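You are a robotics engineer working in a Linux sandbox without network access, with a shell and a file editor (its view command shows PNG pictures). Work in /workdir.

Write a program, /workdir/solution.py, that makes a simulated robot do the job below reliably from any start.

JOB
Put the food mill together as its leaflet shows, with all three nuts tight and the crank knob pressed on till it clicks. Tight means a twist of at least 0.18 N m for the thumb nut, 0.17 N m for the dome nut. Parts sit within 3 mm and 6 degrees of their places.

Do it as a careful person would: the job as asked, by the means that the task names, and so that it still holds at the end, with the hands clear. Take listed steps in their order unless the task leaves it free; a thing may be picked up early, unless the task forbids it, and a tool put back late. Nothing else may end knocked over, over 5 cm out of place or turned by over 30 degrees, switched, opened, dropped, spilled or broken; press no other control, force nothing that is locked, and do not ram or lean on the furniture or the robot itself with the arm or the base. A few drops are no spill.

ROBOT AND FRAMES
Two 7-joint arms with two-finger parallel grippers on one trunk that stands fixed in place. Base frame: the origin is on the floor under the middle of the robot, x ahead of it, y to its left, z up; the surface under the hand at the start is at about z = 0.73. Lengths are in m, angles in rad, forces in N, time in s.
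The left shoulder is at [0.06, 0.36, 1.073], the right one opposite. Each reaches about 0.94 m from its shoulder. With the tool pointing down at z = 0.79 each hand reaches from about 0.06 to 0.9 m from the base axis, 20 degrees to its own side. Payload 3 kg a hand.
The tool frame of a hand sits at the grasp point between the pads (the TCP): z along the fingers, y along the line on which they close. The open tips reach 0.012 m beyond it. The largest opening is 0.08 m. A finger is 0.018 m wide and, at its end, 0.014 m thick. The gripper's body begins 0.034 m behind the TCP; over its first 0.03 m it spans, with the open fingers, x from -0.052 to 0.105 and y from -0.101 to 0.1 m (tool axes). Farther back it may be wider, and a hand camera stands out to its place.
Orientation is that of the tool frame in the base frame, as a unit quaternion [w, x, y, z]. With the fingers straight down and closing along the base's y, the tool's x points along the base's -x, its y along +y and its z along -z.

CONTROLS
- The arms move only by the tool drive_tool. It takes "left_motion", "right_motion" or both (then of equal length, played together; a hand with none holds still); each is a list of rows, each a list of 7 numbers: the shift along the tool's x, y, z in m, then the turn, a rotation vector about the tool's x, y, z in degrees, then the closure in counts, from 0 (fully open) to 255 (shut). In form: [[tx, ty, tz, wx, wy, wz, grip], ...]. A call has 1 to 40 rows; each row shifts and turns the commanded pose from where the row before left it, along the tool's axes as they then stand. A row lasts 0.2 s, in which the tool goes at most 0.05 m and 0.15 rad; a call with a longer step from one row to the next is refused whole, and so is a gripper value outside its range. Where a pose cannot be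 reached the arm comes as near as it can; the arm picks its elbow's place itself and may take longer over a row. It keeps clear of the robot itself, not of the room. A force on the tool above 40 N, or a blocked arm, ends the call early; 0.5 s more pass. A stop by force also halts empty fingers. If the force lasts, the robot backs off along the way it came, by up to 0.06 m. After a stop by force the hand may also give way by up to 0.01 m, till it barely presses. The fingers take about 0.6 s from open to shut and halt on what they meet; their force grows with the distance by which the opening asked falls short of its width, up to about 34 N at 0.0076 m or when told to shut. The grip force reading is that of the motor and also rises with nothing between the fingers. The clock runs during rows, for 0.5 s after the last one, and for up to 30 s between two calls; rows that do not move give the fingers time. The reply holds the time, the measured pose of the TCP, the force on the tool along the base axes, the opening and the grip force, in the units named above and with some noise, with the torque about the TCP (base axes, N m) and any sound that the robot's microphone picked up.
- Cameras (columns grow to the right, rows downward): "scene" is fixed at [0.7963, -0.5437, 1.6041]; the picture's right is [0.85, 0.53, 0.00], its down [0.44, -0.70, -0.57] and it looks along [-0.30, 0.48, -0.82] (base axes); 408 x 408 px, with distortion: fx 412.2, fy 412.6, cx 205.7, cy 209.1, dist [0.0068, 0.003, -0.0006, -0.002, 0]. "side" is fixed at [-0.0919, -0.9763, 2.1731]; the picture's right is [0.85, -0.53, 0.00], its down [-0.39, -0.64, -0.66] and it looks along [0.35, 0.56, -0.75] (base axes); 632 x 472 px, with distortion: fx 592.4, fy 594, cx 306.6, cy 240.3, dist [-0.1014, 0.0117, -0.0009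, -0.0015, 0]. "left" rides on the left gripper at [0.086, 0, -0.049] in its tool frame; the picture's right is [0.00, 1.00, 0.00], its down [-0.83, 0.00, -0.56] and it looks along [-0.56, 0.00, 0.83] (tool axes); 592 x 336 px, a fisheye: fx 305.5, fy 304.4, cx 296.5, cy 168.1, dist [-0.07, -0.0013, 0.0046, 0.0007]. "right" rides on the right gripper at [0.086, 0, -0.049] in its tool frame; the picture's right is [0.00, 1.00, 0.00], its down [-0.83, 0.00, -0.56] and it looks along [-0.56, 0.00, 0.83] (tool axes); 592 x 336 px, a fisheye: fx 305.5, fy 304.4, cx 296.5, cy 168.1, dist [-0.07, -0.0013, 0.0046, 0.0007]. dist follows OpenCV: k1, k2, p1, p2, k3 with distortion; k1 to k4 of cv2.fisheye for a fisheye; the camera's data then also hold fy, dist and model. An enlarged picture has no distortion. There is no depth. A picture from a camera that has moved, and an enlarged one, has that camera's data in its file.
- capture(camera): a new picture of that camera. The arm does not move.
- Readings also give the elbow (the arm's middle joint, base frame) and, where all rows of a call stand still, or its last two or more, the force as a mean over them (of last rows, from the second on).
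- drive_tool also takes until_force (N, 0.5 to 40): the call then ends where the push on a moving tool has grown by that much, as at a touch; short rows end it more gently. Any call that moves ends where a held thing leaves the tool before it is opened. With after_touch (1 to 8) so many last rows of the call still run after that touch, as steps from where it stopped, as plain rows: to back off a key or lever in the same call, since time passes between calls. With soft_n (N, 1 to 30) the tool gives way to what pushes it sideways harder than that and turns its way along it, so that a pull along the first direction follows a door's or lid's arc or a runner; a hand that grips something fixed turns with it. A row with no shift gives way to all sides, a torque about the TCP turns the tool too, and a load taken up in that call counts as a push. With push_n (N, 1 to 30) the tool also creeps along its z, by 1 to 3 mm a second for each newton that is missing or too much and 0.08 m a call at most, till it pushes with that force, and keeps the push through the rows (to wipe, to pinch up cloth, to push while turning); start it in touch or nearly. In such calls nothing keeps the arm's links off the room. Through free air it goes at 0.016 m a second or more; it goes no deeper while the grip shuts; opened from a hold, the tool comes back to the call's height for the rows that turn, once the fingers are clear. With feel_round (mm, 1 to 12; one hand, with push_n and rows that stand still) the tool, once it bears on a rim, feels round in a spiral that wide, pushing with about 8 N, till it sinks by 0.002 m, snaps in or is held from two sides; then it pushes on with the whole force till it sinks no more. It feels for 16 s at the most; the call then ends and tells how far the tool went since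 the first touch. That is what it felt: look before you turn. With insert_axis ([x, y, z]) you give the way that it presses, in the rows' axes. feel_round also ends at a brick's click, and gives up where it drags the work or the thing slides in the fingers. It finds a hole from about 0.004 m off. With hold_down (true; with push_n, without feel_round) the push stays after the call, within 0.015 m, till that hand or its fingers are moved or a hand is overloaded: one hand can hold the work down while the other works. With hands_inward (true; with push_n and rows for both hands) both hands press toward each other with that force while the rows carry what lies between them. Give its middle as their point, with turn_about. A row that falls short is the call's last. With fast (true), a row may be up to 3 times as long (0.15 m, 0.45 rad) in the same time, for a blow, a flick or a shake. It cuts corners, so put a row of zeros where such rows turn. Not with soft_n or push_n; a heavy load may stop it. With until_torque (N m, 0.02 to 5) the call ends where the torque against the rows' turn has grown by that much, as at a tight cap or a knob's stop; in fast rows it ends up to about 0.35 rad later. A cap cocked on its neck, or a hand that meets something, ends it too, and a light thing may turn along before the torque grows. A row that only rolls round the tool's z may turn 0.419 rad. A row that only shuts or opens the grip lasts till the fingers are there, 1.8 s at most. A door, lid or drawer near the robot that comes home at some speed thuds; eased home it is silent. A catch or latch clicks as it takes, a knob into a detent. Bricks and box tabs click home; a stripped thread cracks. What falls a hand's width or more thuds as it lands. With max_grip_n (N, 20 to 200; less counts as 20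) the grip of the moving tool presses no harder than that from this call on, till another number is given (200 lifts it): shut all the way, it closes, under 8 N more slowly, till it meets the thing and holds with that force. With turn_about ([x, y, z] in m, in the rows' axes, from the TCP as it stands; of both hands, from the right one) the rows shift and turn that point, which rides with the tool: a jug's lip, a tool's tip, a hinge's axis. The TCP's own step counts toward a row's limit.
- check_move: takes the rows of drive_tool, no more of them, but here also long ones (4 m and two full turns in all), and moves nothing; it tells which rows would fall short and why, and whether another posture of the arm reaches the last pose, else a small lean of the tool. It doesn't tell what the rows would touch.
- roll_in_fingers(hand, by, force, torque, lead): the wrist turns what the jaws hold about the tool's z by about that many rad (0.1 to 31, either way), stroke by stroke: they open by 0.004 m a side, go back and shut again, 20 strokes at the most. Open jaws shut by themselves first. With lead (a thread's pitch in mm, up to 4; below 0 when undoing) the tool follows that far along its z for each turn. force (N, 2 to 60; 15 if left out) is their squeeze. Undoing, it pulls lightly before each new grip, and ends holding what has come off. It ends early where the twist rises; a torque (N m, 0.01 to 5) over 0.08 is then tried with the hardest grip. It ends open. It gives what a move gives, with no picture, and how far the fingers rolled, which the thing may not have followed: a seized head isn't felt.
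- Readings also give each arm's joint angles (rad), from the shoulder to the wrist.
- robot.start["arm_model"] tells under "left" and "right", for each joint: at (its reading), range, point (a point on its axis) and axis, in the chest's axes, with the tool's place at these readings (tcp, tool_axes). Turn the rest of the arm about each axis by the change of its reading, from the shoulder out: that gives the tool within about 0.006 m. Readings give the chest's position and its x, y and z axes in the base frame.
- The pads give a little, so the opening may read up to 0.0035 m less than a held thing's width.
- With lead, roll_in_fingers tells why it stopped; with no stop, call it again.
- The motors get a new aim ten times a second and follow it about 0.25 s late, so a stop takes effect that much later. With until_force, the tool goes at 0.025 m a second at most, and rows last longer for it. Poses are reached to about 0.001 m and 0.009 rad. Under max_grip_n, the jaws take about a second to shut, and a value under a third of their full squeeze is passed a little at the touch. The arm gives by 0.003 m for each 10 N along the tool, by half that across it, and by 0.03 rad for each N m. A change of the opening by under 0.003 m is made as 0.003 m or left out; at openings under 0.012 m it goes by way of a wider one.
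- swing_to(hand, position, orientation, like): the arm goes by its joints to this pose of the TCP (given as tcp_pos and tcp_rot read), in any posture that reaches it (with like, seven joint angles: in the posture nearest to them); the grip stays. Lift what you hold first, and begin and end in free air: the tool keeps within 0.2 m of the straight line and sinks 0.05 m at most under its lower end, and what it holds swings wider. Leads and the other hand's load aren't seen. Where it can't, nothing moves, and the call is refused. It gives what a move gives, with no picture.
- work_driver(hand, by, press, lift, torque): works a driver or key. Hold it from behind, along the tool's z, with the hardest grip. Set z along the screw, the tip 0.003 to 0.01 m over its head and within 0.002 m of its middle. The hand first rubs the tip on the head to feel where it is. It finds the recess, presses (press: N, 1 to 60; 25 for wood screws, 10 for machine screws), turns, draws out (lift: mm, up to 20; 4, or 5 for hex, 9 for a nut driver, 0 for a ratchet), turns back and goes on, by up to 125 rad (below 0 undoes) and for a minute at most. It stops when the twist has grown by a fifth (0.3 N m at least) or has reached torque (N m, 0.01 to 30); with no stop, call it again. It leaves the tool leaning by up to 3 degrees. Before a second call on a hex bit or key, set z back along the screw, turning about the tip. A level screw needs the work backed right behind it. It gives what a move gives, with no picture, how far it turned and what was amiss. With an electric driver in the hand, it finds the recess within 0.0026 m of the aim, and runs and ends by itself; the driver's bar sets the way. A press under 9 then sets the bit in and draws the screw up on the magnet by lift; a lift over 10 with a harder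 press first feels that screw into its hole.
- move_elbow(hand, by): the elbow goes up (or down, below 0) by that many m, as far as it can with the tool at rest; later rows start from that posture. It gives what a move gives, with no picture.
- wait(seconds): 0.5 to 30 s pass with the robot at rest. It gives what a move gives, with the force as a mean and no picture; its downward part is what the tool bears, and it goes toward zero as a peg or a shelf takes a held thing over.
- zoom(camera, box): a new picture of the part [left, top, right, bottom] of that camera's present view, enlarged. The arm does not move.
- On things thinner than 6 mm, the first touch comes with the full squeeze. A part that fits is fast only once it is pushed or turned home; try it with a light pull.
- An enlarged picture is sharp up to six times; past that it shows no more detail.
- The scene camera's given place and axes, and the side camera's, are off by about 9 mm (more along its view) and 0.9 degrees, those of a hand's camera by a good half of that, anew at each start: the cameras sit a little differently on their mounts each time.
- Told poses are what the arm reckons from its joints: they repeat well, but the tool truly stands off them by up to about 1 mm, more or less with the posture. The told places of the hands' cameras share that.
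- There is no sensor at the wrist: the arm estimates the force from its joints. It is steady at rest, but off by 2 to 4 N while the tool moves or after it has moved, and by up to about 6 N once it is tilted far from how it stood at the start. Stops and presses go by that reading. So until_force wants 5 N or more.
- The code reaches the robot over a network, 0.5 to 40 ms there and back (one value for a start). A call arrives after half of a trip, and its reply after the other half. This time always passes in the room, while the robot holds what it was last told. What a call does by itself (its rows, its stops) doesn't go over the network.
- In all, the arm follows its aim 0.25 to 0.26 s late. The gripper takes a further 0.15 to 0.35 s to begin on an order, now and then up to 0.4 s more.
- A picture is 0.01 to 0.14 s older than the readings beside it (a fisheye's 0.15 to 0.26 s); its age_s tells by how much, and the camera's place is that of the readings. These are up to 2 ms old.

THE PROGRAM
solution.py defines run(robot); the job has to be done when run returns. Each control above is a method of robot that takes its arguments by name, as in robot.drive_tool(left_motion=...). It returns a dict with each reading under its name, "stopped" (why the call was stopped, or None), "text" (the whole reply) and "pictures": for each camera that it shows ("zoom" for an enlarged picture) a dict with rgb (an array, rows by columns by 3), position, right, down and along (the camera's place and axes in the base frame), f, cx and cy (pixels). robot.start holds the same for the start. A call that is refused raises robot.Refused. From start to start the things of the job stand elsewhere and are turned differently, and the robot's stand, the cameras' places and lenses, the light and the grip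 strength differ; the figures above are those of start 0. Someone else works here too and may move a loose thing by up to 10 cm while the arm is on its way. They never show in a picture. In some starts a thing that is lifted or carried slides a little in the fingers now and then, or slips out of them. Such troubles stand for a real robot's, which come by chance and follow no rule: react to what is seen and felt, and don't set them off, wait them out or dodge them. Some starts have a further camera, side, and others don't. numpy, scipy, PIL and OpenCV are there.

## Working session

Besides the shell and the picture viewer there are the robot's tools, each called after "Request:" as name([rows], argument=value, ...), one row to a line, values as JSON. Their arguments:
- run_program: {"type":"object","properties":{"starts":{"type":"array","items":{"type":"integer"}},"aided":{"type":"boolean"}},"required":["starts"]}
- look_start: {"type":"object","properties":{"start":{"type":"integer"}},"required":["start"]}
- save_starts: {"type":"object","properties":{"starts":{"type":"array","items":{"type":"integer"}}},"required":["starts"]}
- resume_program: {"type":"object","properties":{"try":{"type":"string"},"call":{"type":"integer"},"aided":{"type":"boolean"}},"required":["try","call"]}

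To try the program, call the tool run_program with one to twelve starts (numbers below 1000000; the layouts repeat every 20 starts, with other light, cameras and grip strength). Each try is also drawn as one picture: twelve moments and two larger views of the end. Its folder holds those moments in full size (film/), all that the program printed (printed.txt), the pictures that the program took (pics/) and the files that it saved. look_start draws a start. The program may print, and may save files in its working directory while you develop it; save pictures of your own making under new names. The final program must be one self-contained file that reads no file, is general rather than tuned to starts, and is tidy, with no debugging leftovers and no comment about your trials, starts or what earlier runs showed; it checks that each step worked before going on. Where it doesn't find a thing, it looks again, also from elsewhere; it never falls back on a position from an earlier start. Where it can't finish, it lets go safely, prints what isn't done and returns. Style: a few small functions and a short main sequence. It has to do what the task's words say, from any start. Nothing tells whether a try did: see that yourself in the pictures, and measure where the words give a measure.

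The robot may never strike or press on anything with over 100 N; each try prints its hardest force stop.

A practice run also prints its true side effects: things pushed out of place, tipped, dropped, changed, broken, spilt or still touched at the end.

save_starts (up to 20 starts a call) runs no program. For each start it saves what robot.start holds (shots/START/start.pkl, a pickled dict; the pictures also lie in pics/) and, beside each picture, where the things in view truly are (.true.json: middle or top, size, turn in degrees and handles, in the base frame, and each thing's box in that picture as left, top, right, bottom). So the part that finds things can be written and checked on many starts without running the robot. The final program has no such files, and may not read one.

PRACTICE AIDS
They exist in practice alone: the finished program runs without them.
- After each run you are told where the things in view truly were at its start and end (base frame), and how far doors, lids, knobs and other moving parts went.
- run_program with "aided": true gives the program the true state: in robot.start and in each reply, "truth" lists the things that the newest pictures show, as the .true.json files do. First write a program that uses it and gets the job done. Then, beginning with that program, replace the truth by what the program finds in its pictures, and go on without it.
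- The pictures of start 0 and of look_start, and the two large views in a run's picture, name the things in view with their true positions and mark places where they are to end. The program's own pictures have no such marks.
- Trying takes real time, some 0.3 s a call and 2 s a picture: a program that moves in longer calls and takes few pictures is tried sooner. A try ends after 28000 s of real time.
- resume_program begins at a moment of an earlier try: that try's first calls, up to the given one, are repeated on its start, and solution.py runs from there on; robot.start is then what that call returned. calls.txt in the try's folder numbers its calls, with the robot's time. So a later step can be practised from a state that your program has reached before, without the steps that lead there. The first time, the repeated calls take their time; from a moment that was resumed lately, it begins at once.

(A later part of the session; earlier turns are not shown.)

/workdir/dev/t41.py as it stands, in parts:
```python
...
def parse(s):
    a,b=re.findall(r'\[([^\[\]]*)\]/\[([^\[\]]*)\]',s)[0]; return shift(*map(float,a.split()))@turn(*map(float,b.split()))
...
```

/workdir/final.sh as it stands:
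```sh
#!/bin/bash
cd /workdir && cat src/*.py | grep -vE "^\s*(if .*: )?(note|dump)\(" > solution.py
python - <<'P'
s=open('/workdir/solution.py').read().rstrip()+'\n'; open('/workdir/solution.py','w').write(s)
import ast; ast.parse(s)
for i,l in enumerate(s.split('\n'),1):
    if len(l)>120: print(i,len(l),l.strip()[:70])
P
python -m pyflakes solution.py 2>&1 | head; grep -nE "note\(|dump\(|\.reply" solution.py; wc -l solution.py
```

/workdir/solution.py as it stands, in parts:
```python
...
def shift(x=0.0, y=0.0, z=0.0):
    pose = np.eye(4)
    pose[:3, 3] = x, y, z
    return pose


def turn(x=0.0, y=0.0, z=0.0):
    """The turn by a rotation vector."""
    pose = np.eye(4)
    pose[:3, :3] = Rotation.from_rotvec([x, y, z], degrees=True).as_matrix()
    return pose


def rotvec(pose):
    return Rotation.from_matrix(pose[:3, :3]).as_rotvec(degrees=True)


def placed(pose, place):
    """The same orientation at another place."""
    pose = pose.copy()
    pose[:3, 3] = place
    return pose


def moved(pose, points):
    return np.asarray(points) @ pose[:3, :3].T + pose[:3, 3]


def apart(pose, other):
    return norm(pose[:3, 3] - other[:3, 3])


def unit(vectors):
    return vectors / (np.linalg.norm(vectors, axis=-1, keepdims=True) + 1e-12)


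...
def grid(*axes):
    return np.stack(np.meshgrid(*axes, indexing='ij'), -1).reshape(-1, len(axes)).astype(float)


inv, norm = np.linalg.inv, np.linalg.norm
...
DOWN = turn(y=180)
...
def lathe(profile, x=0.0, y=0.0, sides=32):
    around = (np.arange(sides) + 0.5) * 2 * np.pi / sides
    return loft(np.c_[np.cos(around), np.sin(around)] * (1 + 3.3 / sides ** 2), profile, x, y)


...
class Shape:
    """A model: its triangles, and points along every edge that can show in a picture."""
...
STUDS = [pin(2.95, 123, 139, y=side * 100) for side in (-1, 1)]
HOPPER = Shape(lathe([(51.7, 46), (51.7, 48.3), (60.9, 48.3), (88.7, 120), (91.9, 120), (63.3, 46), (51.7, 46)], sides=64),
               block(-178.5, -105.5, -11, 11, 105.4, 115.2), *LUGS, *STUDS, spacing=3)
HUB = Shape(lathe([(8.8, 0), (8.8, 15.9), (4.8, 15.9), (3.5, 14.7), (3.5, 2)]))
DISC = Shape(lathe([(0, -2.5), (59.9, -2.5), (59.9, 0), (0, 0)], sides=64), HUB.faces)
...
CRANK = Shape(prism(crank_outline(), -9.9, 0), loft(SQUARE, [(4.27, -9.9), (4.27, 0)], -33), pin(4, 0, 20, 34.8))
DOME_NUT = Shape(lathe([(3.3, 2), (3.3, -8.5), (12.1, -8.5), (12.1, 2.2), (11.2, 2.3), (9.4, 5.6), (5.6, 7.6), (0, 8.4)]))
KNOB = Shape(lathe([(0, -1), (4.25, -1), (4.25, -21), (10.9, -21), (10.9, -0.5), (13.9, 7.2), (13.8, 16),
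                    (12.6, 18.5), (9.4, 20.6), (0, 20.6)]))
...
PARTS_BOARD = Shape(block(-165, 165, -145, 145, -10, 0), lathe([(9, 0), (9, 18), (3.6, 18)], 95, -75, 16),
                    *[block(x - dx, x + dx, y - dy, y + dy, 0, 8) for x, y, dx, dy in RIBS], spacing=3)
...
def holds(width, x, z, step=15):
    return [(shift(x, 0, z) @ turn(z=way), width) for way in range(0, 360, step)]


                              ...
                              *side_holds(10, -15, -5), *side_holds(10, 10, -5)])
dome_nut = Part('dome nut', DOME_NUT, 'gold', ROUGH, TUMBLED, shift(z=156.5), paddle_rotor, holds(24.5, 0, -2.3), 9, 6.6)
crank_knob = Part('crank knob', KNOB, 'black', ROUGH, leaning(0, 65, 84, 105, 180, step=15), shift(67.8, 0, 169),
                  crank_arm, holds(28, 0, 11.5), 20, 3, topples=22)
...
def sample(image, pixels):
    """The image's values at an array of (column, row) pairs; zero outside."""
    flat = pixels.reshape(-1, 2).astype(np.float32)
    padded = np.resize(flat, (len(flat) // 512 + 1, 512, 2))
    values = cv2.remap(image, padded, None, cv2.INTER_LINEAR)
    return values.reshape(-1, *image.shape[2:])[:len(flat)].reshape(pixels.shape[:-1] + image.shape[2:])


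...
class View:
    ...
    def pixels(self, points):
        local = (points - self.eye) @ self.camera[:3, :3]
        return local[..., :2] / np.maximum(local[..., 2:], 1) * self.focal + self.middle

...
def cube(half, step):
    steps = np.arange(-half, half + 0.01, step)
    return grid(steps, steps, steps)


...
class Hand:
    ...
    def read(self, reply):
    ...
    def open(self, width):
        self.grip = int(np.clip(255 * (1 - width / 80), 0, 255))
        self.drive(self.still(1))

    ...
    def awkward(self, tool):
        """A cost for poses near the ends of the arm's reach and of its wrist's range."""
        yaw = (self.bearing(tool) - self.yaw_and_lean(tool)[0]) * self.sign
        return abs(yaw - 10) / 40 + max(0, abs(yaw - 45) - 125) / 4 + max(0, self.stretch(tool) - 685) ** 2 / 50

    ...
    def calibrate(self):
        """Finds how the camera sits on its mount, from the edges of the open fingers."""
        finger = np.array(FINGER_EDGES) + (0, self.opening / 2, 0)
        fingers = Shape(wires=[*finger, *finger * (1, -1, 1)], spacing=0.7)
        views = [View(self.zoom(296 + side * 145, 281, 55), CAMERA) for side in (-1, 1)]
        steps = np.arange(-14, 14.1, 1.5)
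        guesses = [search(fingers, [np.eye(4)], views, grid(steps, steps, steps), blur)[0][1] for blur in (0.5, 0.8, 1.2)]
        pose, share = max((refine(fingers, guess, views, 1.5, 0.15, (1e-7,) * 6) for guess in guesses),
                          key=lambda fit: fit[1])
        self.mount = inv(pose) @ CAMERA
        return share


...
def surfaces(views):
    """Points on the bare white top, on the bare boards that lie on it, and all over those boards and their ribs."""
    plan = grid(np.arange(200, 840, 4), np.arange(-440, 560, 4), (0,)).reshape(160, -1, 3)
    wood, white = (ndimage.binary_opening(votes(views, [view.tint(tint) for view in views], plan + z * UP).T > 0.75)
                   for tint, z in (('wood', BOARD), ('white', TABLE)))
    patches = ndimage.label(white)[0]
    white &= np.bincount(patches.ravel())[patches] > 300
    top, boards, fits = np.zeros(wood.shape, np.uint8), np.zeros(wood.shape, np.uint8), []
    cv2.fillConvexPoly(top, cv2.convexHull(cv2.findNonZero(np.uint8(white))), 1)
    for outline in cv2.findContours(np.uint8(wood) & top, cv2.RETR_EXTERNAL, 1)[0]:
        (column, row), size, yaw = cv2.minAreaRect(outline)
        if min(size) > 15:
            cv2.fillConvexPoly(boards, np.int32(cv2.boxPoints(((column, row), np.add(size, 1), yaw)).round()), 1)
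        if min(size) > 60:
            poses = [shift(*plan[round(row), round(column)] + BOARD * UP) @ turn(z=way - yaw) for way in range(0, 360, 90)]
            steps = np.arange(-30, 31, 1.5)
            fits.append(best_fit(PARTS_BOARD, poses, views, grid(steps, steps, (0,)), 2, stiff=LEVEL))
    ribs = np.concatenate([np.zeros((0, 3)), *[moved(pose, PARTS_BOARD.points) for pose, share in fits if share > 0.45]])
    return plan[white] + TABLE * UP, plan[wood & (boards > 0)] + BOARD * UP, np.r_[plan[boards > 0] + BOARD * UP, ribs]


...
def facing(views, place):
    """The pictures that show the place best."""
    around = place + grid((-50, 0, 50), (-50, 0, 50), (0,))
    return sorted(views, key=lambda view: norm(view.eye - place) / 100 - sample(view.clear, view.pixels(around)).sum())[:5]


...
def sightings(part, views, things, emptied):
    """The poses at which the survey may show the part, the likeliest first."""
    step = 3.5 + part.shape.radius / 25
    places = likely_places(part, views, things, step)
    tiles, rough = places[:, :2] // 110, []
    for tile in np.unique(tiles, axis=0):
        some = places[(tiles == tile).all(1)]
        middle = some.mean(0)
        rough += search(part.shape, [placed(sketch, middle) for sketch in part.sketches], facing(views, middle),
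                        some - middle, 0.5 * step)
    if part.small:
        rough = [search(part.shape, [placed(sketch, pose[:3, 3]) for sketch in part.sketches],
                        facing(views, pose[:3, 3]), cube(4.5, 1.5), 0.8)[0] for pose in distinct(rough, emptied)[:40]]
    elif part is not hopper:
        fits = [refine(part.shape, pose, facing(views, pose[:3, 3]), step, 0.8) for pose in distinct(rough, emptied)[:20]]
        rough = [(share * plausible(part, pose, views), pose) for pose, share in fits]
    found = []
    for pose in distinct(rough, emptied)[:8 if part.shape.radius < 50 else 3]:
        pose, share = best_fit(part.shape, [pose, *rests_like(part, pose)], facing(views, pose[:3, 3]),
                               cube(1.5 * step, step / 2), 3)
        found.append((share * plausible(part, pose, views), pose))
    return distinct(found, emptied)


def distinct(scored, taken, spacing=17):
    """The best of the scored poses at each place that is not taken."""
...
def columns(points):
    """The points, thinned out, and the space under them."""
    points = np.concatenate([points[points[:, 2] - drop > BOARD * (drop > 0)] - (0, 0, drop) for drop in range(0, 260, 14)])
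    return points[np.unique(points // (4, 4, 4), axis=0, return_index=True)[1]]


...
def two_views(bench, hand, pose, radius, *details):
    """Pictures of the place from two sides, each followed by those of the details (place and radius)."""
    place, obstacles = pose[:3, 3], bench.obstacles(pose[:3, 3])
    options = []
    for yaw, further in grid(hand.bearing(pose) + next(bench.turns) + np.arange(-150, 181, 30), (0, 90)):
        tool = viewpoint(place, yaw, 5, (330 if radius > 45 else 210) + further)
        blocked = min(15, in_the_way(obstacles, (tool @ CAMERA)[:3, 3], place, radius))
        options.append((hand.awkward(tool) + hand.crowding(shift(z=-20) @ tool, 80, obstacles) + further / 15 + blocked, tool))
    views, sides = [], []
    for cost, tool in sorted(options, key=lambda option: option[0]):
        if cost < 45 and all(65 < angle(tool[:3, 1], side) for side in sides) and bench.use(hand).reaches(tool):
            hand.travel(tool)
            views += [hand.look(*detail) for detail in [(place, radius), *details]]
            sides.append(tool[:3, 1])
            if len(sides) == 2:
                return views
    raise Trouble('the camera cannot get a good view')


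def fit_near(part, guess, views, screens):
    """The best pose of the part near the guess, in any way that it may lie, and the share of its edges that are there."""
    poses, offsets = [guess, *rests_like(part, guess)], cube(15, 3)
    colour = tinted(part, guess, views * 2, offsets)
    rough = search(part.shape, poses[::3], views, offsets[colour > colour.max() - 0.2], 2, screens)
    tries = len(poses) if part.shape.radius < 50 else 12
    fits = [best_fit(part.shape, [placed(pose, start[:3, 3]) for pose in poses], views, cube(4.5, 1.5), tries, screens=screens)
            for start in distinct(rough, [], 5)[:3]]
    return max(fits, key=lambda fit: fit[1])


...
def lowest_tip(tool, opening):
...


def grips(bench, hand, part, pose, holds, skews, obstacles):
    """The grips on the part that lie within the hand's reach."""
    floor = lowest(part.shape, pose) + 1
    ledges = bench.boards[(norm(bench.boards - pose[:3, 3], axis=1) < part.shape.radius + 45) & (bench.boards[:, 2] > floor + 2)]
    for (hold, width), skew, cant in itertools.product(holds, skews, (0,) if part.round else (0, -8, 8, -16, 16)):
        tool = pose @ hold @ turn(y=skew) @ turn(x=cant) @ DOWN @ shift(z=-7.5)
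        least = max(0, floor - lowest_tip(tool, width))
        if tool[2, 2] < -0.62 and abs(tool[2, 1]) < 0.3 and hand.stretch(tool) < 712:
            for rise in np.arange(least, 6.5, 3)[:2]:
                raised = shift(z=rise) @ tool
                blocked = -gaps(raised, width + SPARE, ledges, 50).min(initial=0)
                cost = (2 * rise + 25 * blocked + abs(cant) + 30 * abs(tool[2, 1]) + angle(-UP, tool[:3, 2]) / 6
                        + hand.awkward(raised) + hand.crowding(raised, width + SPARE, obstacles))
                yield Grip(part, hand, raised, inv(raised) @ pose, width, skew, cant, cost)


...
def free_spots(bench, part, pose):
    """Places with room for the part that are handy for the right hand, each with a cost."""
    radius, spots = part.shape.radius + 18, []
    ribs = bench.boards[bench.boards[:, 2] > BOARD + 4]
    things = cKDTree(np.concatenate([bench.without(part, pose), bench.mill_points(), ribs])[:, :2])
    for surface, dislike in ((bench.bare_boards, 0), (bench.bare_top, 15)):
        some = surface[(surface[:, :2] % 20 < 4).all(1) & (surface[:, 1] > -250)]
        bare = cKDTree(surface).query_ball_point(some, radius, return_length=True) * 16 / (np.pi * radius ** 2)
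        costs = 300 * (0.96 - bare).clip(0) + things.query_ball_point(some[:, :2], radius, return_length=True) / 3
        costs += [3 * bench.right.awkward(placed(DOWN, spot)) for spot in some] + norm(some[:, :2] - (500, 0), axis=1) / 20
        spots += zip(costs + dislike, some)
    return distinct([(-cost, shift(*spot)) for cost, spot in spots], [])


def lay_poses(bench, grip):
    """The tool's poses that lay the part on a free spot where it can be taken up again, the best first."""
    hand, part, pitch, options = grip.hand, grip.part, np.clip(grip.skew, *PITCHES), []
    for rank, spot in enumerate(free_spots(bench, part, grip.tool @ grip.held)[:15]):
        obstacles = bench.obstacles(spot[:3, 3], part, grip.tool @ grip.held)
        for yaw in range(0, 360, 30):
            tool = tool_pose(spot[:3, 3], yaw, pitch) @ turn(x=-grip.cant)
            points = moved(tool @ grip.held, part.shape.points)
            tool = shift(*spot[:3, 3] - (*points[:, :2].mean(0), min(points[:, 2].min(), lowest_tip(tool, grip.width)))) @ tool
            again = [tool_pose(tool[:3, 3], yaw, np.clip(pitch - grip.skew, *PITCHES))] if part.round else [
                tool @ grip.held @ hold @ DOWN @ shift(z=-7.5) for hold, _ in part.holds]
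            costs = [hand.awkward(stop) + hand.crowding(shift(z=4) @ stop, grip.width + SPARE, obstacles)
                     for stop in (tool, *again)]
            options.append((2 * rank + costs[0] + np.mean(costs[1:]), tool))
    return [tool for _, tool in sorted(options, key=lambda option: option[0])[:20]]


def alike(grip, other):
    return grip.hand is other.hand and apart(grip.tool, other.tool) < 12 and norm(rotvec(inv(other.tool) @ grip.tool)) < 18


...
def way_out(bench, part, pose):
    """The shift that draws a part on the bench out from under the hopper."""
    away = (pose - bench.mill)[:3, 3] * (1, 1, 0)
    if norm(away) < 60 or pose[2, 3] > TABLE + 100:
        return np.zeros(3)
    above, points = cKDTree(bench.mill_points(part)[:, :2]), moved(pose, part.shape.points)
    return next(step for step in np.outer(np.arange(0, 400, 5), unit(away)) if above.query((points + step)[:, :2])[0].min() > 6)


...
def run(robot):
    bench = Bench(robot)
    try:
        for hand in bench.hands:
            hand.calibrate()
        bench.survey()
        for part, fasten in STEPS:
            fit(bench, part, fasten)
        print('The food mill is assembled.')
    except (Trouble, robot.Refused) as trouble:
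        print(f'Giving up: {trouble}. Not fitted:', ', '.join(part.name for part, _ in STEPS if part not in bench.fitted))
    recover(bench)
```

```bash
cd /workdir && cp solution.py /tmp/before.py && cp -r src /tmp/src_bak && python3 - <<'P'
import glob
pairs = [
("""HOPPER = Shape(lathe([(51.7, 46), (51.7, 48.3), (60.9, 48.3), (88.7, 120), (91.9, 120), (63.3, 46), (51.7, 46)], sides=64),
""","""HOPPER = Shape(lathe([(51.7, 46), (51.7, 48.3), (60.9, 48.3), (88.7, 120), (91.9, 120), (63.3, 46), (51.7, 46)],
                     sides=64),
"""),
("""(12.1, 2.2), (11.2, 2.3), (9.4, 5.6), (5.6, 7.6), (0, 8.4)]))""","""(12.1, 2.2), (11.2, 2.3), (9.4, 5.6), (5.6, 7.6),
                        (0, 8.4)]))"""),
("""shift(z=156.5), paddle_rotor, holds(24.5, 0, -2.3), 9, 6.6)""","""shift(z=156.5),
                paddle_rotor, holds(24.5, 0, -2.3), 9, 6.6)"""),
("""grid(steps, steps, steps), blur)[0][1] for blur in (0.5, 0.8, 1.2)]""","""grid(steps, steps, steps), blur)[0][1]
                   for blur in (0.5, 0.8, 1.2)]"""),
("""@ turn(z=way - yaw) for way in range(0, 360, 90)]""","""@ turn(z=way - yaw)
                     for way in range(0, 360, 90)]"""),
("""np.concatenate([np.zeros((0, 3)), *[moved(pose, PARTS_BOARD.points) for""","""np.concatenate([np.zeros((0, 3)),
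                           *[moved(pose, PARTS_BOARD.points) for"""),
("""    return sorted(views, key=lambda view: norm(view.eye - place) / 100 - sample(view.clear, view.pixels(around)).sum())[:5]""",
"""    return sorted(views, key=lambda view: norm(view.eye - place) / 100
                  - sample(view.clear, view.pixels(around)).sum())[:5]"""),
("""step, 0.8) for pose in distinct(rough, emptied)[:20]]""","""step, 0.8)
                for pose in distinct(rough, emptied)[:20]]"""),
("""- (0, 0, drop) for drop in range(0, 260, 14)])""","""- (0, 0, drop)
                             for drop in range(0, 260, 14)])"""),
("""80, obstacles) + further / 15 + blocked, tool))""","""80, obstacles)
                        + further / 15 + blocked, tool))"""),
("""The best pose of the part near the guess, in any way that it may lie, and the share of its edges that are there.""",
 """The best pose of the part near the guess, however it may lie, and the share of its edges that are there."""),
("""views, cube(4.5, 1.5), tries, screens=screens)
""","""views, cube(4.5, 1.5), tries,
                     screens=screens)
"""),
("""< part.shape.radius + 45) & (bench.boards[:, 2] > floor + 2)]""","""< part.shape.radius + 45)
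                          & (bench.boards[:, 2] > floor + 2)]"""),
("""        costs += [3 * bench.right.awkward(placed(DOWN, spot)) for spot in some] + norm(some[:, :2] - (500, 0), axis=1) / 20""",
 """        costs += ([3 * bench.right.awkward(placed(DOWN, spot)) for spot in some]
                  + norm(some[:, :2] - (500, 0), axis=1) / 20)"""),
("""            tool = shift(*spot[:3, 3] - (*points[:, :2].mean(0), min(points[:, 2].min(), lowest_tip(tool, grip.width)))) @ tool""",
 """            low = min(points[:, 2].min(), lowest_tip(tool, grip.width))
            tool = shift(*spot[:3, 3] - (*points[:, :2].mean(0), low)) @ tool"""),
("""    return grip.hand is other.hand and apart(grip.tool, other.tool) < 12 and norm(rotvec(inv(other.tool) @ grip.tool)) < 18""",
 """    return (grip.hand is other.hand and apart(grip.tool, other.tool) < 12
            and norm(rotvec(inv(other.tool) @ grip.tool)) < 18)"""),
("""unit(away)) if above.query(""","""unit(away))
                if above.query("""),
("""Not fitted:', ', '.join(""","""Not fitted:',
              ', '.join("""),
]
for a,b in pairs:
    hit=[f for f in glob.glob('src/*.py') if a in open(f).read()]
    assert len(hit)==1,(a,hit)
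    s=open(hit[0]).read(); assert s.count(a)==1,a
    open(hit[0],'w').write(s.replace(a,b))
P
./final.sh; python3 - <<'P'
import ast,difflib
a=ast.unparse(ast.parse(open('/tmp/before.py').read())).split('\n'); b=ast.unparse(ast.parse(open('/workdir/solution.py').read())).split('\n')
print('\n'.join(difflib.unified_diff(a,b,n=0,lineterm='')))
# unused locals / undefined names
t=ast.parse(open('/workdir/solution.py').read())
for f in ast.walk(t):
    if isinstance(f,ast.FunctionDef):
        st={n.id for n in ast.walk(f) if isinstance(n,ast.Name) and isinstance(n.ctx,ast.Store)}
        ld={n.id for n in ast.walk(f) if isinstance(n,ast.Name) and isinstance(n.ctx,ast.Load)}
        if st-ld-{'_'}: print('unused',f.name,st-ld-{'_'})
import builtins
allst={n.id for n in ast.walk(t) if isinstance(n,ast.Name) and isinstance(n.ctx,ast.Store)}|{n.name for n in ast.walk(t) if isinstance(n,(ast.FunctionDef,ast.ClassDef))}|{n.arg for n in ast.walk(t) if isinstance(n,ast.arg)}|{(n.asname or n.name) for n in ast.walk(t) if isinstance(n,ast.alias)}|set(dir(builtins))
ld={n.id for n in ast.walk(t) if isinstance(n,ast.Name) and isinstance(n.ctx,ast.Load)}
print('undefined',ld-allst)
attrs={n.attr for n in ast.walk(t) if isinstance(n,ast.Attribute)}
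print('unused defs',[n.name for n in ast.walk(t) if isinstance(n,ast.FunctionDef) and n.name not in ld|attrs])
P
python3 -c "import solution"
```

```text
python3.13: No module named pyflakes
1472 solution.py
--- 
+++ 
@@ -766 +766 @@
-    """The best pose of the part near the guess, in any way that it may lie, and the share of its edges that are there."""
+    """The best pose of the part near the guess, however it may lie, and the share of its edges that are there."""
@@ -943 +943,2 @@
-            tool = shift(*spot[:3, 3] - (*points[:, :2].mean(0), min(points[:, 2].min(), lowest_tip(tool, grip.width)))) @ tool
+            low = min(points[:, 2].min(), lowest_tip(tool, grip.width))
+            tool = shift(*spot[:3, 3] - (*points[:, :2].mean(0), low)) @ tool
undefined {'trouble'}
unused defs ['run', '__init__', '__init__', '__init__', '__init__']
```

Request:
run_program(starts=[137,125,98,100,101,102,103,104], aided=false)

```text
start 137: the program ran to its end; ended at 2244 s after 682 calls; force stops 0; side effects: none; picture: runs/054_start137/film.png
truly, at the start (base frame, m): mill hopper middle [0.444, -0.246, 0.799], turned 95.0 degrees; sieve disc middle [0.525, 0.125, 0.757], turned 90.0 degrees; paddle rotor middle [0.525, -0.025, 0.797], turned -90.0 degrees; cross bar middle [0.425, 0.05, 0.751], turned -90.0 degrees; bearing bush middle [0.358, -0.093, 0.747], turned -10.0 degrees; crank arm middle [0.314, 0.193, 0.755], turned 6.0 degrees; thumb nut middle [0.307, -0.051, 0.747], turned -166.0 degrees; thumb nut middle [0.455, 0.211, 0.737], turned 89.0 degrees; dome nut middle [0.255, 0.116, 0.744], turned -95.0 degrees; crank knob middle [0.362, -0.025, 0.753], turned -1.0 degrees; mill parts board middle [0.43, 0.05, 0.744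], turned -90.0 degrees; shaker beaker middle [0.48, 0.27, 0.796], turned -90.0 degrees; sealing ring middle [0.377, 0.275, 0.75], turned 90.0 degrees; food mill leaflet middle [0.765, -0.221, 0.863], turned -93.0 degrees; mixing wheel middle [0.292, 0.275, 0.754], turned 90.0 degrees
truly, at the end (base frame, m): mill hopper middle [0.441, -0.246, 0.799], turned 93.0 degrees; sieve disc middle [0.407, -0.248, 0.787], turned 60.0 degrees; paddle rotor middle [0.405, -0.248, 0.835], turned -95.0 degrees; cross bar middle [0.405, -0.247, 0.856], turned -87.0 degrees; bearing bush middle [0.404, -0.248, 0.861], turned 21.0 degrees; crank arm middle [0.369, -0.249, 0.882], turned -179.0 degrees; thumb nut middle [0.411, -0.348, 0.866], turned 152.0 degrees; thumb nut middle [0.4, -0.148, 0.866], turned 17.0 degrees; dome nut middle [0.403, -0.248, 0.887], turned -112.0 degrees; crank knob middle [0.334, -0.249, 0.896], turned -84.0 degrees; lamb patty middle [0.367, 0.607, 0.747], turned 90.0 degrees; goat cheese round middle [0.267, 0.639, 0.748], turned 90.0 degrees; tea towel middle [0.388, -0.529, 0.759], its own corners [[0.537, -0.484, 0.737], [0.4, -0.507, 0.737], [0.268, -0.603, 0.748], [0.359, -0.542, 0.788]], 19% lying open; goat cheese round middle [0.267, 0.573, 0.748], turned 90.0 degrees; goat cheese round middle [0.267, 0.705, 0.748], turned 90.0 degrees; mushroom cap middle [0.37, 0.711, 0.745], turned -170.0 degrees
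Trouble: the dome nut is not yet home.
The food mill is assembled.

start 125: the program ran to its end; ended at 1918 s after 557 calls; force stops 0; side effects: none; picture: runs/054_start125/film.png
truly, at the start (base frame, m): mill hopper middle [0.666, -0.131, 0.799], turned -89.0 degrees; sieve disc middle [0.725, 0.225, 0.757], turned 90.0 degrees; paddle rotor middle [0.725, 0.075, 0.797], turned -90.0 degrees; cross bar middle [0.625, 0.15, 0.751], turned -90.0 degrees; bearing bush middle [0.56, 0.04, 0.747], turned 90.0 degrees; crank arm middle [0.56, 0.221, 0.763], turned -90.0 degrees; thumb nut middle [0.492, 0.294, 0.747], turned 99.0 degrees; thumb nut middle [0.503, 0.031, 0.747], turned 2.0 degrees; dome nut middle [0.446, 0.21, 0.738], turned -105.0 degrees; crank knob middle [0.56, 0.105, 0.761], turned 90.0 degrees; shaker beaker middle [0.68, 0.37, 0.796], turned -90.0 degrees; sealing ring middle [0.577, 0.375, 0.75], turned 90.0 degrees; mixing wheel middle [0.492, 0.375, 0.754], turned 90.0 degrees; shaker lid middle [0.577, 0.468, 0.766], turned 90.0 degrees; mill parts board middle [0.63, 0.15, 0.744], turned -90.0 degrees; drying board middle [0.537, 0.42, 0.739], turned -90.0 degrees
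truly, at the end (base frame, m): mill hopper middle [0.665, -0.13, 0.799], turned -89.0 degrees; sieve disc middle [0.699, -0.13, 0.787], turned 64.0 degrees; paddle rotor middle [0.701, -0.13, 0.835], turned -98.0 degrees; cross bar middle [0.701, -0.129, 0.856], turned -89.0 degrees; bearing bush middle [0.702, -0.13, 0.861], turned 19.0 degrees; crank arm middle [0.738, -0.131, 0.882], turned -3.0 degrees; thumb nut middle [0.703, -0.229, 0.866], turned 41.0 degrees; thumb nut middle [0.699, -0.029, 0.866], turned -29.0 degrees; dome nut middle [0.704, -0.129, 0.887], turned -178.0 degrees; crank knob middle [0.773, -0.133, 0.896], turned 52.0 degrees; goat cheese round middle [0.467, 0.673, 0.748], turned 90.0 degrees; goat cheese round middle [0.467, 0.739, 0.748], turned 90.0 degrees; spout cap middle [0.492, 0.46, 0.748], turned 90.0 degrees; goat cheese round middle [0.467, 0.805, 0.748], turned 90.0 degrees; lamb patty middle [0.567, 0.707, 0.747], turned 90.0 degrees; shaker lid middle [0.577, 0.468, 0.766], turned 90.0 degrees
The food mill is assembled.

start 98: the program ran to its end; ended at 2248 s after 702 calls; force stops 0; side effects: none; picture: runs/054_start98/film.png
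truly, at the start (base frame, m): mill hopper middle [0.471, -0.195, 0.799], turned -90.0 degrees; sieve disc middle [0.575, 0.175, 0.757], turned 90.0 degrees; paddle rotor middle [0.575, 0.025, 0.797], turned -90.0 degrees; cross bar middle [0.475, 0.1, 0.751], turned -90.0 degrees; bearing bush middle [0.456, -0.041, 0.747], turned 98.0 degrees; crank arm middle [0.437, 0.264, 0.745], turned 179.0 degrees; thumb nut middle [0.351, 0.047, 0.747], turned -152.0 degrees; thumb nut middle [0.35, 0.254, 0.742], turned -176.0 degrees; dome nut middle [0.302, 0.055, 0.738], turned -163.0 degrees; crank knob middle [0.41, 0.055, 0.761], turned 90.0 degrees; food mill leaflet middle [0.841, -0.262, 0.863], turned -78.0 degrees; shaker beaker middle [0.53, 0.32, 0.796], turned -90.0 degrees; wooden tray middle [0.46, -0.455, 0.747], turned -90.0 degrees; tea towel middle [0.438, -0.479, 0.759], its own corners [[0.588, -0.433, 0.737], [0.45, -0.457, 0.737], [0.318, -0.553, 0.748], [0.409, -0.492, 0.788]], 19% lying open; sealing ring middle [0.427, 0.325, 0.75], turned 90.0 degrees; mill parts board middle [0.48, 0.1, 0.744], turned -90.0 degrees
truly, at the end (base frame, m): mill hopper middle [0.471, -0.194, 0.799], turned -91.0 degrees; sieve disc middle [0.505, -0.195, 0.787], turned 70.0 degrees; paddle rotor middle [0.507, -0.195, 0.835], turned -88.0 degrees; cross bar middle [0.506, -0.195, 0.856], turned -90.0 degrees; bearing bush middle [0.507, -0.195, 0.861], turned 126.0 degrees; crank arm middle [0.542, -0.19, 0.882], turned 7.0 degrees; thumb nut middle [0.508, -0.095, 0.866], turned 156.0 degrees; thumb nut middle [0.505, -0.295, 0.866], turned 75.0 degrees; dome nut middle [0.509, -0.194, 0.887], turned -32.0 degrees; crank knob middle [0.577, -0.186, 0.897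], turned 51.0 degrees; goat cheese round middle [0.317, 0.623, 0.748], turned 90.0 degrees; goat cheese round middle [0.317, 0.689, 0.748], turned 90.0 degrees; lamb patty middle [0.417, 0.657, 0.747], turned 90.0 degrees; goat cheese round middle [0.317, 0.755, 0.748], turned 90.0 degrees; tea towel middle [0.438, -0.479, 0.759], its own corners [[0.588, -0.433, 0.737], [0.45, -0.457, 0.737], [0.318, -0.553, 0.748], [0.409, -0.492, 0.788]], 19% lying open; lamb patty middle [0.5, 0.657, 0.747], turned 160.0 degrees
Trouble: the cross bar has slipped out of the fingers.
Trouble: the cross bar has slipped out of the fingers.
Trouble: the cross bar has slipped out of the fingers.
The food mill is assembled.

start 100: the program ran to its end; ended at 2032 s after 595 calls; force stops 0; side effects: none; picture: runs/054_start100/film.png
truly, at the start (base frame, m): mill hopper middle [0.581, -0.252, 0.799], turned -91.0 degrees; sieve disc middle [0.675, 0.125, 0.757], turned 90.0 degrees; paddle rotor middle [0.675, -0.025, 0.797], turned -90.0 degrees; cross bar middle [0.575, 0.05, 0.751], turned -90.0 degrees; bearing bush middle [0.51, -0.06, 0.747], turned 90.0 degrees; crank arm middle [0.51, 0.121, 0.763], turned -90.0 degrees; thumb nut middle [0.405, 0.186, 0.74], turned 80.0 degrees; thumb nut middle [0.399, 0.082, 0.737], turned -122.0 degrees; dome nut middle [0.464, 0.161, 0.748], turned -122.0 degrees; crank knob middle [0.531, 0.001, 0.753], turned -87.0 degrees; shaker beaker middle [0.63, 0.27, 0.796], turned -90.0 degrees; tea towel middle [0.538, -0.529, 0.759], its own corners [[0.688, -0.483, 0.737], [0.55, -0.507, 0.737], [0.418, -0.603, 0.748], [0.509, -0.542, 0.788]], 19% lying open; wooden tray middle [0.56, -0.505, 0.747], turned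 -90.0 degrees; sealing ring middle [0.527, 0.275, 0.75], turned 90.0 degrees; mixing wheel middle [0.442, 0.275, 0.754], turned 90.0 degrees; mill parts board middle [0.58, 0.05, 0.744], turned -90.0 degrees
truly, at the end (base frame, m): mill hopper middle [0.582, -0.254, 0.799], turned -91.0 degrees; sieve disc middle [0.616, -0.255, 0.787], turned 85.0 degrees; paddle rotor middle [0.617, -0.255, 0.835], turned -98.0 degrees; cross bar middle [0.617, -0.256, 0.856], turned -91.0 degrees; bearing bush middle [0.618, -0.255, 0.861], turned 17.0 degrees; crank arm middle [0.653, -0.257, 0.882], turned -2.0 degrees; thumb nut middle [0.615, -0.355, 0.866], turned 62.0 degrees; thumb nut middle [0.619, -0.155, 0.866], turned -114.0 degrees; dome nut middle [0.619, -0.256, 0.887], turned 140.0 degrees; crank knob middle [0.688, -0.258, 0.897], turned -76.0 degrees; goat cheese round middle [0.417, 0.639, 0.748], turned 90.0 degrees; goat cheese round middle [0.417, 0.573, 0.748], turned 90.0 degrees; goat cheese round middle [0.417, 0.705, 0.748], turned 90.0 degrees; lamb patty middle [0.517, 0.607, 0.747], turned 90.0 degrees; tomato slice middle [0.417, 0.784, 0.746], turned 140.0 degrees; topping board middle [0.417, 0.765, 0.735], turned -90.0 degrees
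Trouble: the fingers met something on the way to the dome nut.
The food mill is assembled.

start 101: the program ran to its end; ended at 2232 s after 690 calls; force stops 0; side effects: none; picture: runs/054_start101/film.png
truly, at the start (base frame, m): mill hopper middle [0.5, -0.14, 0.799], turned -90.0 degrees; sieve disc middle [0.575, 0.225, 0.757], turned 90.0 degrees; paddle rotor middle [0.575, 0.075, 0.797], turned -90.0 degrees; cross bar middle [0.475, 0.15, 0.751], turned -90.0 degrees; bearing bush middle [0.43, -0.03, 0.737], turned -73.0 degrees; crank arm middle [0.422, 0.252, 0.763], turned 73.0 degrees; thumb nut middle [0.324, 0.304, 0.74], turned 180.0 degrees; thumb nut middle [0.291, 0.155, 0.737], turned 10.0 degrees; dome nut middle [0.362, 0.123, 0.748], turned 157.0 degrees; crank knob middle [0.41, 0.105, 0.761], turned 90.0 degrees; shaker beaker middle [0.53, 0.37, 0.796], turned -90.0 degrees; sealing ring middle [0.427, 0.375, 0.75], turned 90.0 degrees; food mill leaflet middle [0.835, -0.213, 0.863], turned -103.0 degrees; mill parts board middle [0.48, 0.15, 0.744], turned -90.0 degrees; mixing wheel middle [0.342, 0.375, 0.754], turned 90.0 degrees; shaker lid middle [0.427, 0.468, 0.766], turned 90.0 degrees
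truly, at the end (base frame, m): mill hopper middle [0.499, -0.14, 0.799], turned -90.0 degrees; sieve disc middle [0.533, -0.14, 0.787], turned 59.0 degrees; paddle rotor middle [0.535, -0.14, 0.835], turned -92.0 degrees; cross bar middle [0.535, -0.141, 0.856], turned -90.0 degrees; bearing bush middle [0.536, -0.14, 0.861], turned -18.0 degrees; crank arm middle [0.572, -0.138, 0.881], turned 4.0 degrees; thumb nut middle [0.534, -0.04, 0.866], turned 99.0 degrees; thumb nut middle [0.534, -0.24, 0.866], turned 174.0 degrees; dome nut middle [0.538, -0.14, 0.887], turned 34.0 degrees; crank knob middle [0.607, -0.136, 0.895], turned 70.0 degrees; goat cheese round middle [0.317, 0.673, 0.748], turned 90.0 degrees; goat cheese round middle [0.317, 0.739, 0.748], turned 90.0 degrees; lamb patty middle [0.417, 0.707, 0.747], turned 90.0 degrees; shaker lid middle [0.427, 0.468, 0.766], turned 90.0 degrees; spout cap middle [0.342, 0.46, 0.748], turned 90.0 degrees; goat cheese round middle [0.317, 0.805, 0.748], turned 90.0 degrees
Trouble: the dome nut has slipped out of the fingers.
The food mill is assembled.

start 102: the program ran to its end; ended at 2175 s after 594 calls; force stops 0; side effects: none; picture: runs/054_start102/film.png
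truly, at the start (base frame, m): mill hopper middle [0.561, -0.188, 0.799], turned -89.0 degrees; sieve disc middle [0.675, 0.175, 0.757], turned 90.0 degrees; paddle rotor middle [0.675, 0.025, 0.797], turned -90.0 degrees; cross bar middle [0.575, 0.1, 0.751], turned -90.0 degrees; bearing bush middle [0.517, -0.025, 0.747], turned -149.0 degrees; crank arm middle [0.507, 0.194, 0.763], turned -70.0 degrees; thumb nut middle [0.405, 0.22, 0.74], turned -83.0 degrees; thumb nut middle [0.426, 0.112, 0.747], turned -106.0 degrees; dome nut middle [0.434, 0.012, 0.748], turned 4.0 degrees; crank knob middle [0.51, 0.055, 0.761], turned 90.0 degrees; tea towel middle [0.538, -0.479, 0.759], its own corners [[0.687, -0.434, 0.737], [0.55, -0.457, 0.737], [0.418, -0.553, 0.748], [0.509, -0.492, 0.788]], 19% lying open; wooden tray middle [0.56, -0.455, 0.747], turned -90.0 degrees; shaker beaker middle [0.63, 0.32, 0.796], turned -90.0 degrees; mill parts board middle [0.58, 0.1, 0.744], turned -90.0 degrees; sealing ring middle [0.527, 0.325, 0.75], turned 90.0 degrees; mixing wheel middle [0.442, 0.325, 0.754], turned 90.0 degrees
truly, at the end (base frame, m): mill hopper middle [0.562, -0.191, 0.799], turned -90.0 degrees; sieve disc middle [0.597, -0.19, 0.787], turned 72.0 degrees; paddle rotor middle [0.599, -0.191, 0.835], turned -96.0 degrees; cross bar middle [0.598, -0.191, 0.856], turned -90.0 degrees; bearing bush middle [0.599, -0.191, 0.861], turned 162.0 degrees; crank arm middle [0.635, -0.192, 0.882], turned -1.0 degrees; thumb nut middle [0.598, -0.291, 0.866], turned -65.0 degrees; thumb nut middle [0.598, -0.091, 0.866], turned 180.0 degrees; dome nut middle [0.601, -0.191, 0.887], turned -104.0 degrees; crank knob middle [0.67, -0.192, 0.896], turned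 53.0 degrees; goat cheese round middle [0.417, 0.623, 0.748], turned 90.0 degrees; goat cheese round middle [0.417, 0.689, 0.748], turned 90.0 degrees; goat cheese round middle [0.417, 0.755, 0.748], turned 90.0 degrees; lamb patty middle [0.517, 0.657, 0.747], turned 90.0 degrees; spout cap middle [0.442, 0.41, 0.748], turned 90.0 degrees; tomato slice middle [0.417, 0.834, 0.746], turned 140.0 degrees
Trouble: the bearing bush has been moved.
The food mill is assembled.

start 103: the program ran to its end; ended at 1850 s after 545 calls; force stops 0; side effects: none; picture: runs/054_start103/film.png
truly, at the start (base frame, m): mill hopper middle [0.482, -0.29, 0.799], turned -92.0 degrees; sieve disc middle [0.575, 0.075, 0.757], turned 90.0 degrees; paddle rotor middle [0.575, -0.075, 0.797], turned -90.0 degrees; cross bar middle [0.475, 0.0, 0.751], turned -90.0 degrees; bearing bush middle [0.429, -0.143, 0.747], turned -86.0 degrees; crank arm middle [0.4, 0.133, 0.759], turned -52.0 degrees; thumb nut middle [0.402, 0.002, 0.747], turned -2.0 degrees; thumb nut middle [0.301, 0.119, 0.737], turned -15.0 degrees; dome nut middle [0.304, -0.046, 0.744], turned 170.0 degrees; crank knob middle [0.41, -0.045, 0.761], turned 90.0 degrees; shaker beaker middle [0.53, 0.22, 0.796], turned -90.0 degrees; mill parts board middle [0.48, 0.0, 0.744], turned -90.0 degrees; sealing ring middle [0.427, 0.225, 0.75], turned 90.0 degrees; mixing wheel middle [0.342, 0.225, 0.754], turned 90.0 degrees; drying board middle [0.387, 0.27, 0.739], turned -90.0 degrees; shaker lid middle [0.427, 0.318, 0.766], turned 90.0 degrees
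truly, at the end (base frame, m): mill hopper middle [0.482, -0.289, 0.799], turned -92.0 degrees; sieve disc middle [0.516, -0.29, 0.787], turned 81.0 degrees; paddle rotor middle [0.518, -0.291, 0.835], turned -97.0 degrees; cross bar middle [0.517, -0.291, 0.856], turned -91.0 degrees; bearing bush middle [0.518, -0.291, 0.861], turned -92.0 degrees; crank arm middle [0.554, -0.292, 0.882], turned -2.0 degrees; thumb nut middle [0.52, -0.19, 0.866], turned -66.0 degrees; thumb nut middle [0.514, -0.39, 0.866], turned 161.0 degrees; dome nut middle [0.521, -0.291, 0.887], turned -54.0 degrees; crank knob middle [0.589, -0.293, 0.896], turned 52.0 degrees; goat cheese round middle [0.317, 0.589, 0.748], turned 90.0 degrees; goat cheese round middle [0.317, 0.655, 0.748], turned 90.0 degrees; tea towel middle [0.438, -0.579, 0.759], its own corners [[0.588, -0.533, 0.737], [0.45, -0.557, 0.737], [0.318, -0.653, 0.748], [0.409, -0.592, 0.788]], 19% lying open; goat cheese round middle [0.317, 0.523, 0.748], turned 90.0 degrees; lamb patty middle [0.417, 0.557, 0.747], turned 90.0 degrees; mushroom cap middle [0.42, 0.661, 0.745], turned -170.0 degrees
The food mill is assembled.

start 104: the program ran to its end; ended at 1893 s after 557 calls; force stops 0; side effects: none; picture: runs/054_start104/film.png
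truly, at the start (base frame, m): mill hopper middle [0.614, -0.242, 0.799], turned -90.0 degrees; sieve disc middle [0.723, 0.126, 0.757], turned 90.0 degrees; paddle rotor middle [0.723, -0.024, 0.797], turned -90.0 degrees; cross bar middle [0.623, 0.051, 0.751], turned -90.0 degrees; bearing bush middle [0.558, -0.059, 0.747], turned 90.0 degrees; crank arm middle [0.585, 0.217, 0.755], turned 40.0 degrees; thumb nut middle [0.443, 0.183, 0.737], turned 133.0 degrees; thumb nut middle [0.486, 0.103, 0.747], turned -98.0 degrees; dome nut middle [0.472, 0.008, 0.748], turned 110.0 degrees; crank knob middle [0.558, 0.006, 0.761], turned 90.0 degrees; shaker beaker middle [0.68, 0.27, 0.796], turned -90.0 degrees; sealing ring middle [0.575, 0.276, 0.75], turned 90.0 degrees; shaker lid middle [0.576, 0.369, 0.766], turned 90.0 degrees; mixing wheel middle [0.49, 0.276, 0.754], turned 90.0 degrees; drying board middle [0.536, 0.321, 0.739], turned -90.0 degrees; spout cap middle [0.491, 0.361, 0.748], turned 90.0 degrees
truly, at the end (base frame, m): mill hopper middle [0.613, -0.242, 0.799], turned -91.0 degrees; sieve disc middle [0.647, -0.242, 0.787], turned -75.0 degrees; paddle rotor middle [0.649, -0.243, 0.835], turned -96.0 degrees; cross bar middle [0.649, -0.243, 0.856], turned -91.0 degrees; bearing bush middle [0.65, -0.243, 0.861], turned 17.0 degrees; crank arm middle [0.685, -0.243, 0.882], turned 0.0 degrees; thumb nut middle [0.647, -0.342, 0.866], turned -40.0 degrees; thumb nut middle [0.649, -0.142, 0.866], turned -145.0 degrees; dome nut middle [0.652, -0.243, 0.887], turned 3.0 degrees; crank knob middle [0.72, -0.243, 0.896], turned 72.0 degrees; goat cheese round middle [0.467, 0.639, 0.748], turned 90.0 degrees; goat cheese round middle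 [0.467, 0.573, 0.748], turned 90.0 degrees; goat cheese round middle [0.467, 0.705, 0.748], turned 90.0 degrees; tomato slice middle [0.467, 0.784, 0.746], turned 140.0 degrees; topping board middle [0.467, 0.765, 0.735], turned -90.0 degrees; lamb patty middle [0.567, 0.607, 0.747], turned 90.0 degrees
The food mill is assembled.
```

```bash
cd /workdir && md5sum solution.py && ls runs/054_start137 runs/054_start137/film && for s in 137 125 98 100 101 102 103 104; do echo == $s; cat runs/054_start$s/printed.txt; done
```

```text
369085a01139c991af35ba5bae03c1c6  solution.py
runs/054_start137:
calls.txt
film
film.png
pics
printed.txt
solution.py

runs/054_start137/film:
00_0s.png
01_43s.png
02_113s.png
03_195s.png
04_305s.png
05_474s.png
06_727s.png
07_1036s.png
08_1443s.png
09_1694s.png
10_1991s.png
11_2244s.png
== 137
Trouble: the dome nut is not yet home.
The food mill is assembled.
== 125
The food mill is assembled.
== 98
Trouble: the cross bar has slipped out of the fingers.
Trouble: the cross bar has slipped out of the fingers.
Trouble: the cross bar has slipped out of the fingers.
The food mill is assembled.
== 100
Trouble: the fingers met something on the way to the dome nut.
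The food mill is assembled.
== 101
Trouble: the dome nut has slipped out of the fingers.
The food mill is assembled.
== 102
Trouble: the bearing bush has been moved.
The food mill is assembled.
== 103
The food mill is assembled.
== 104
The food mill is assembled.
```

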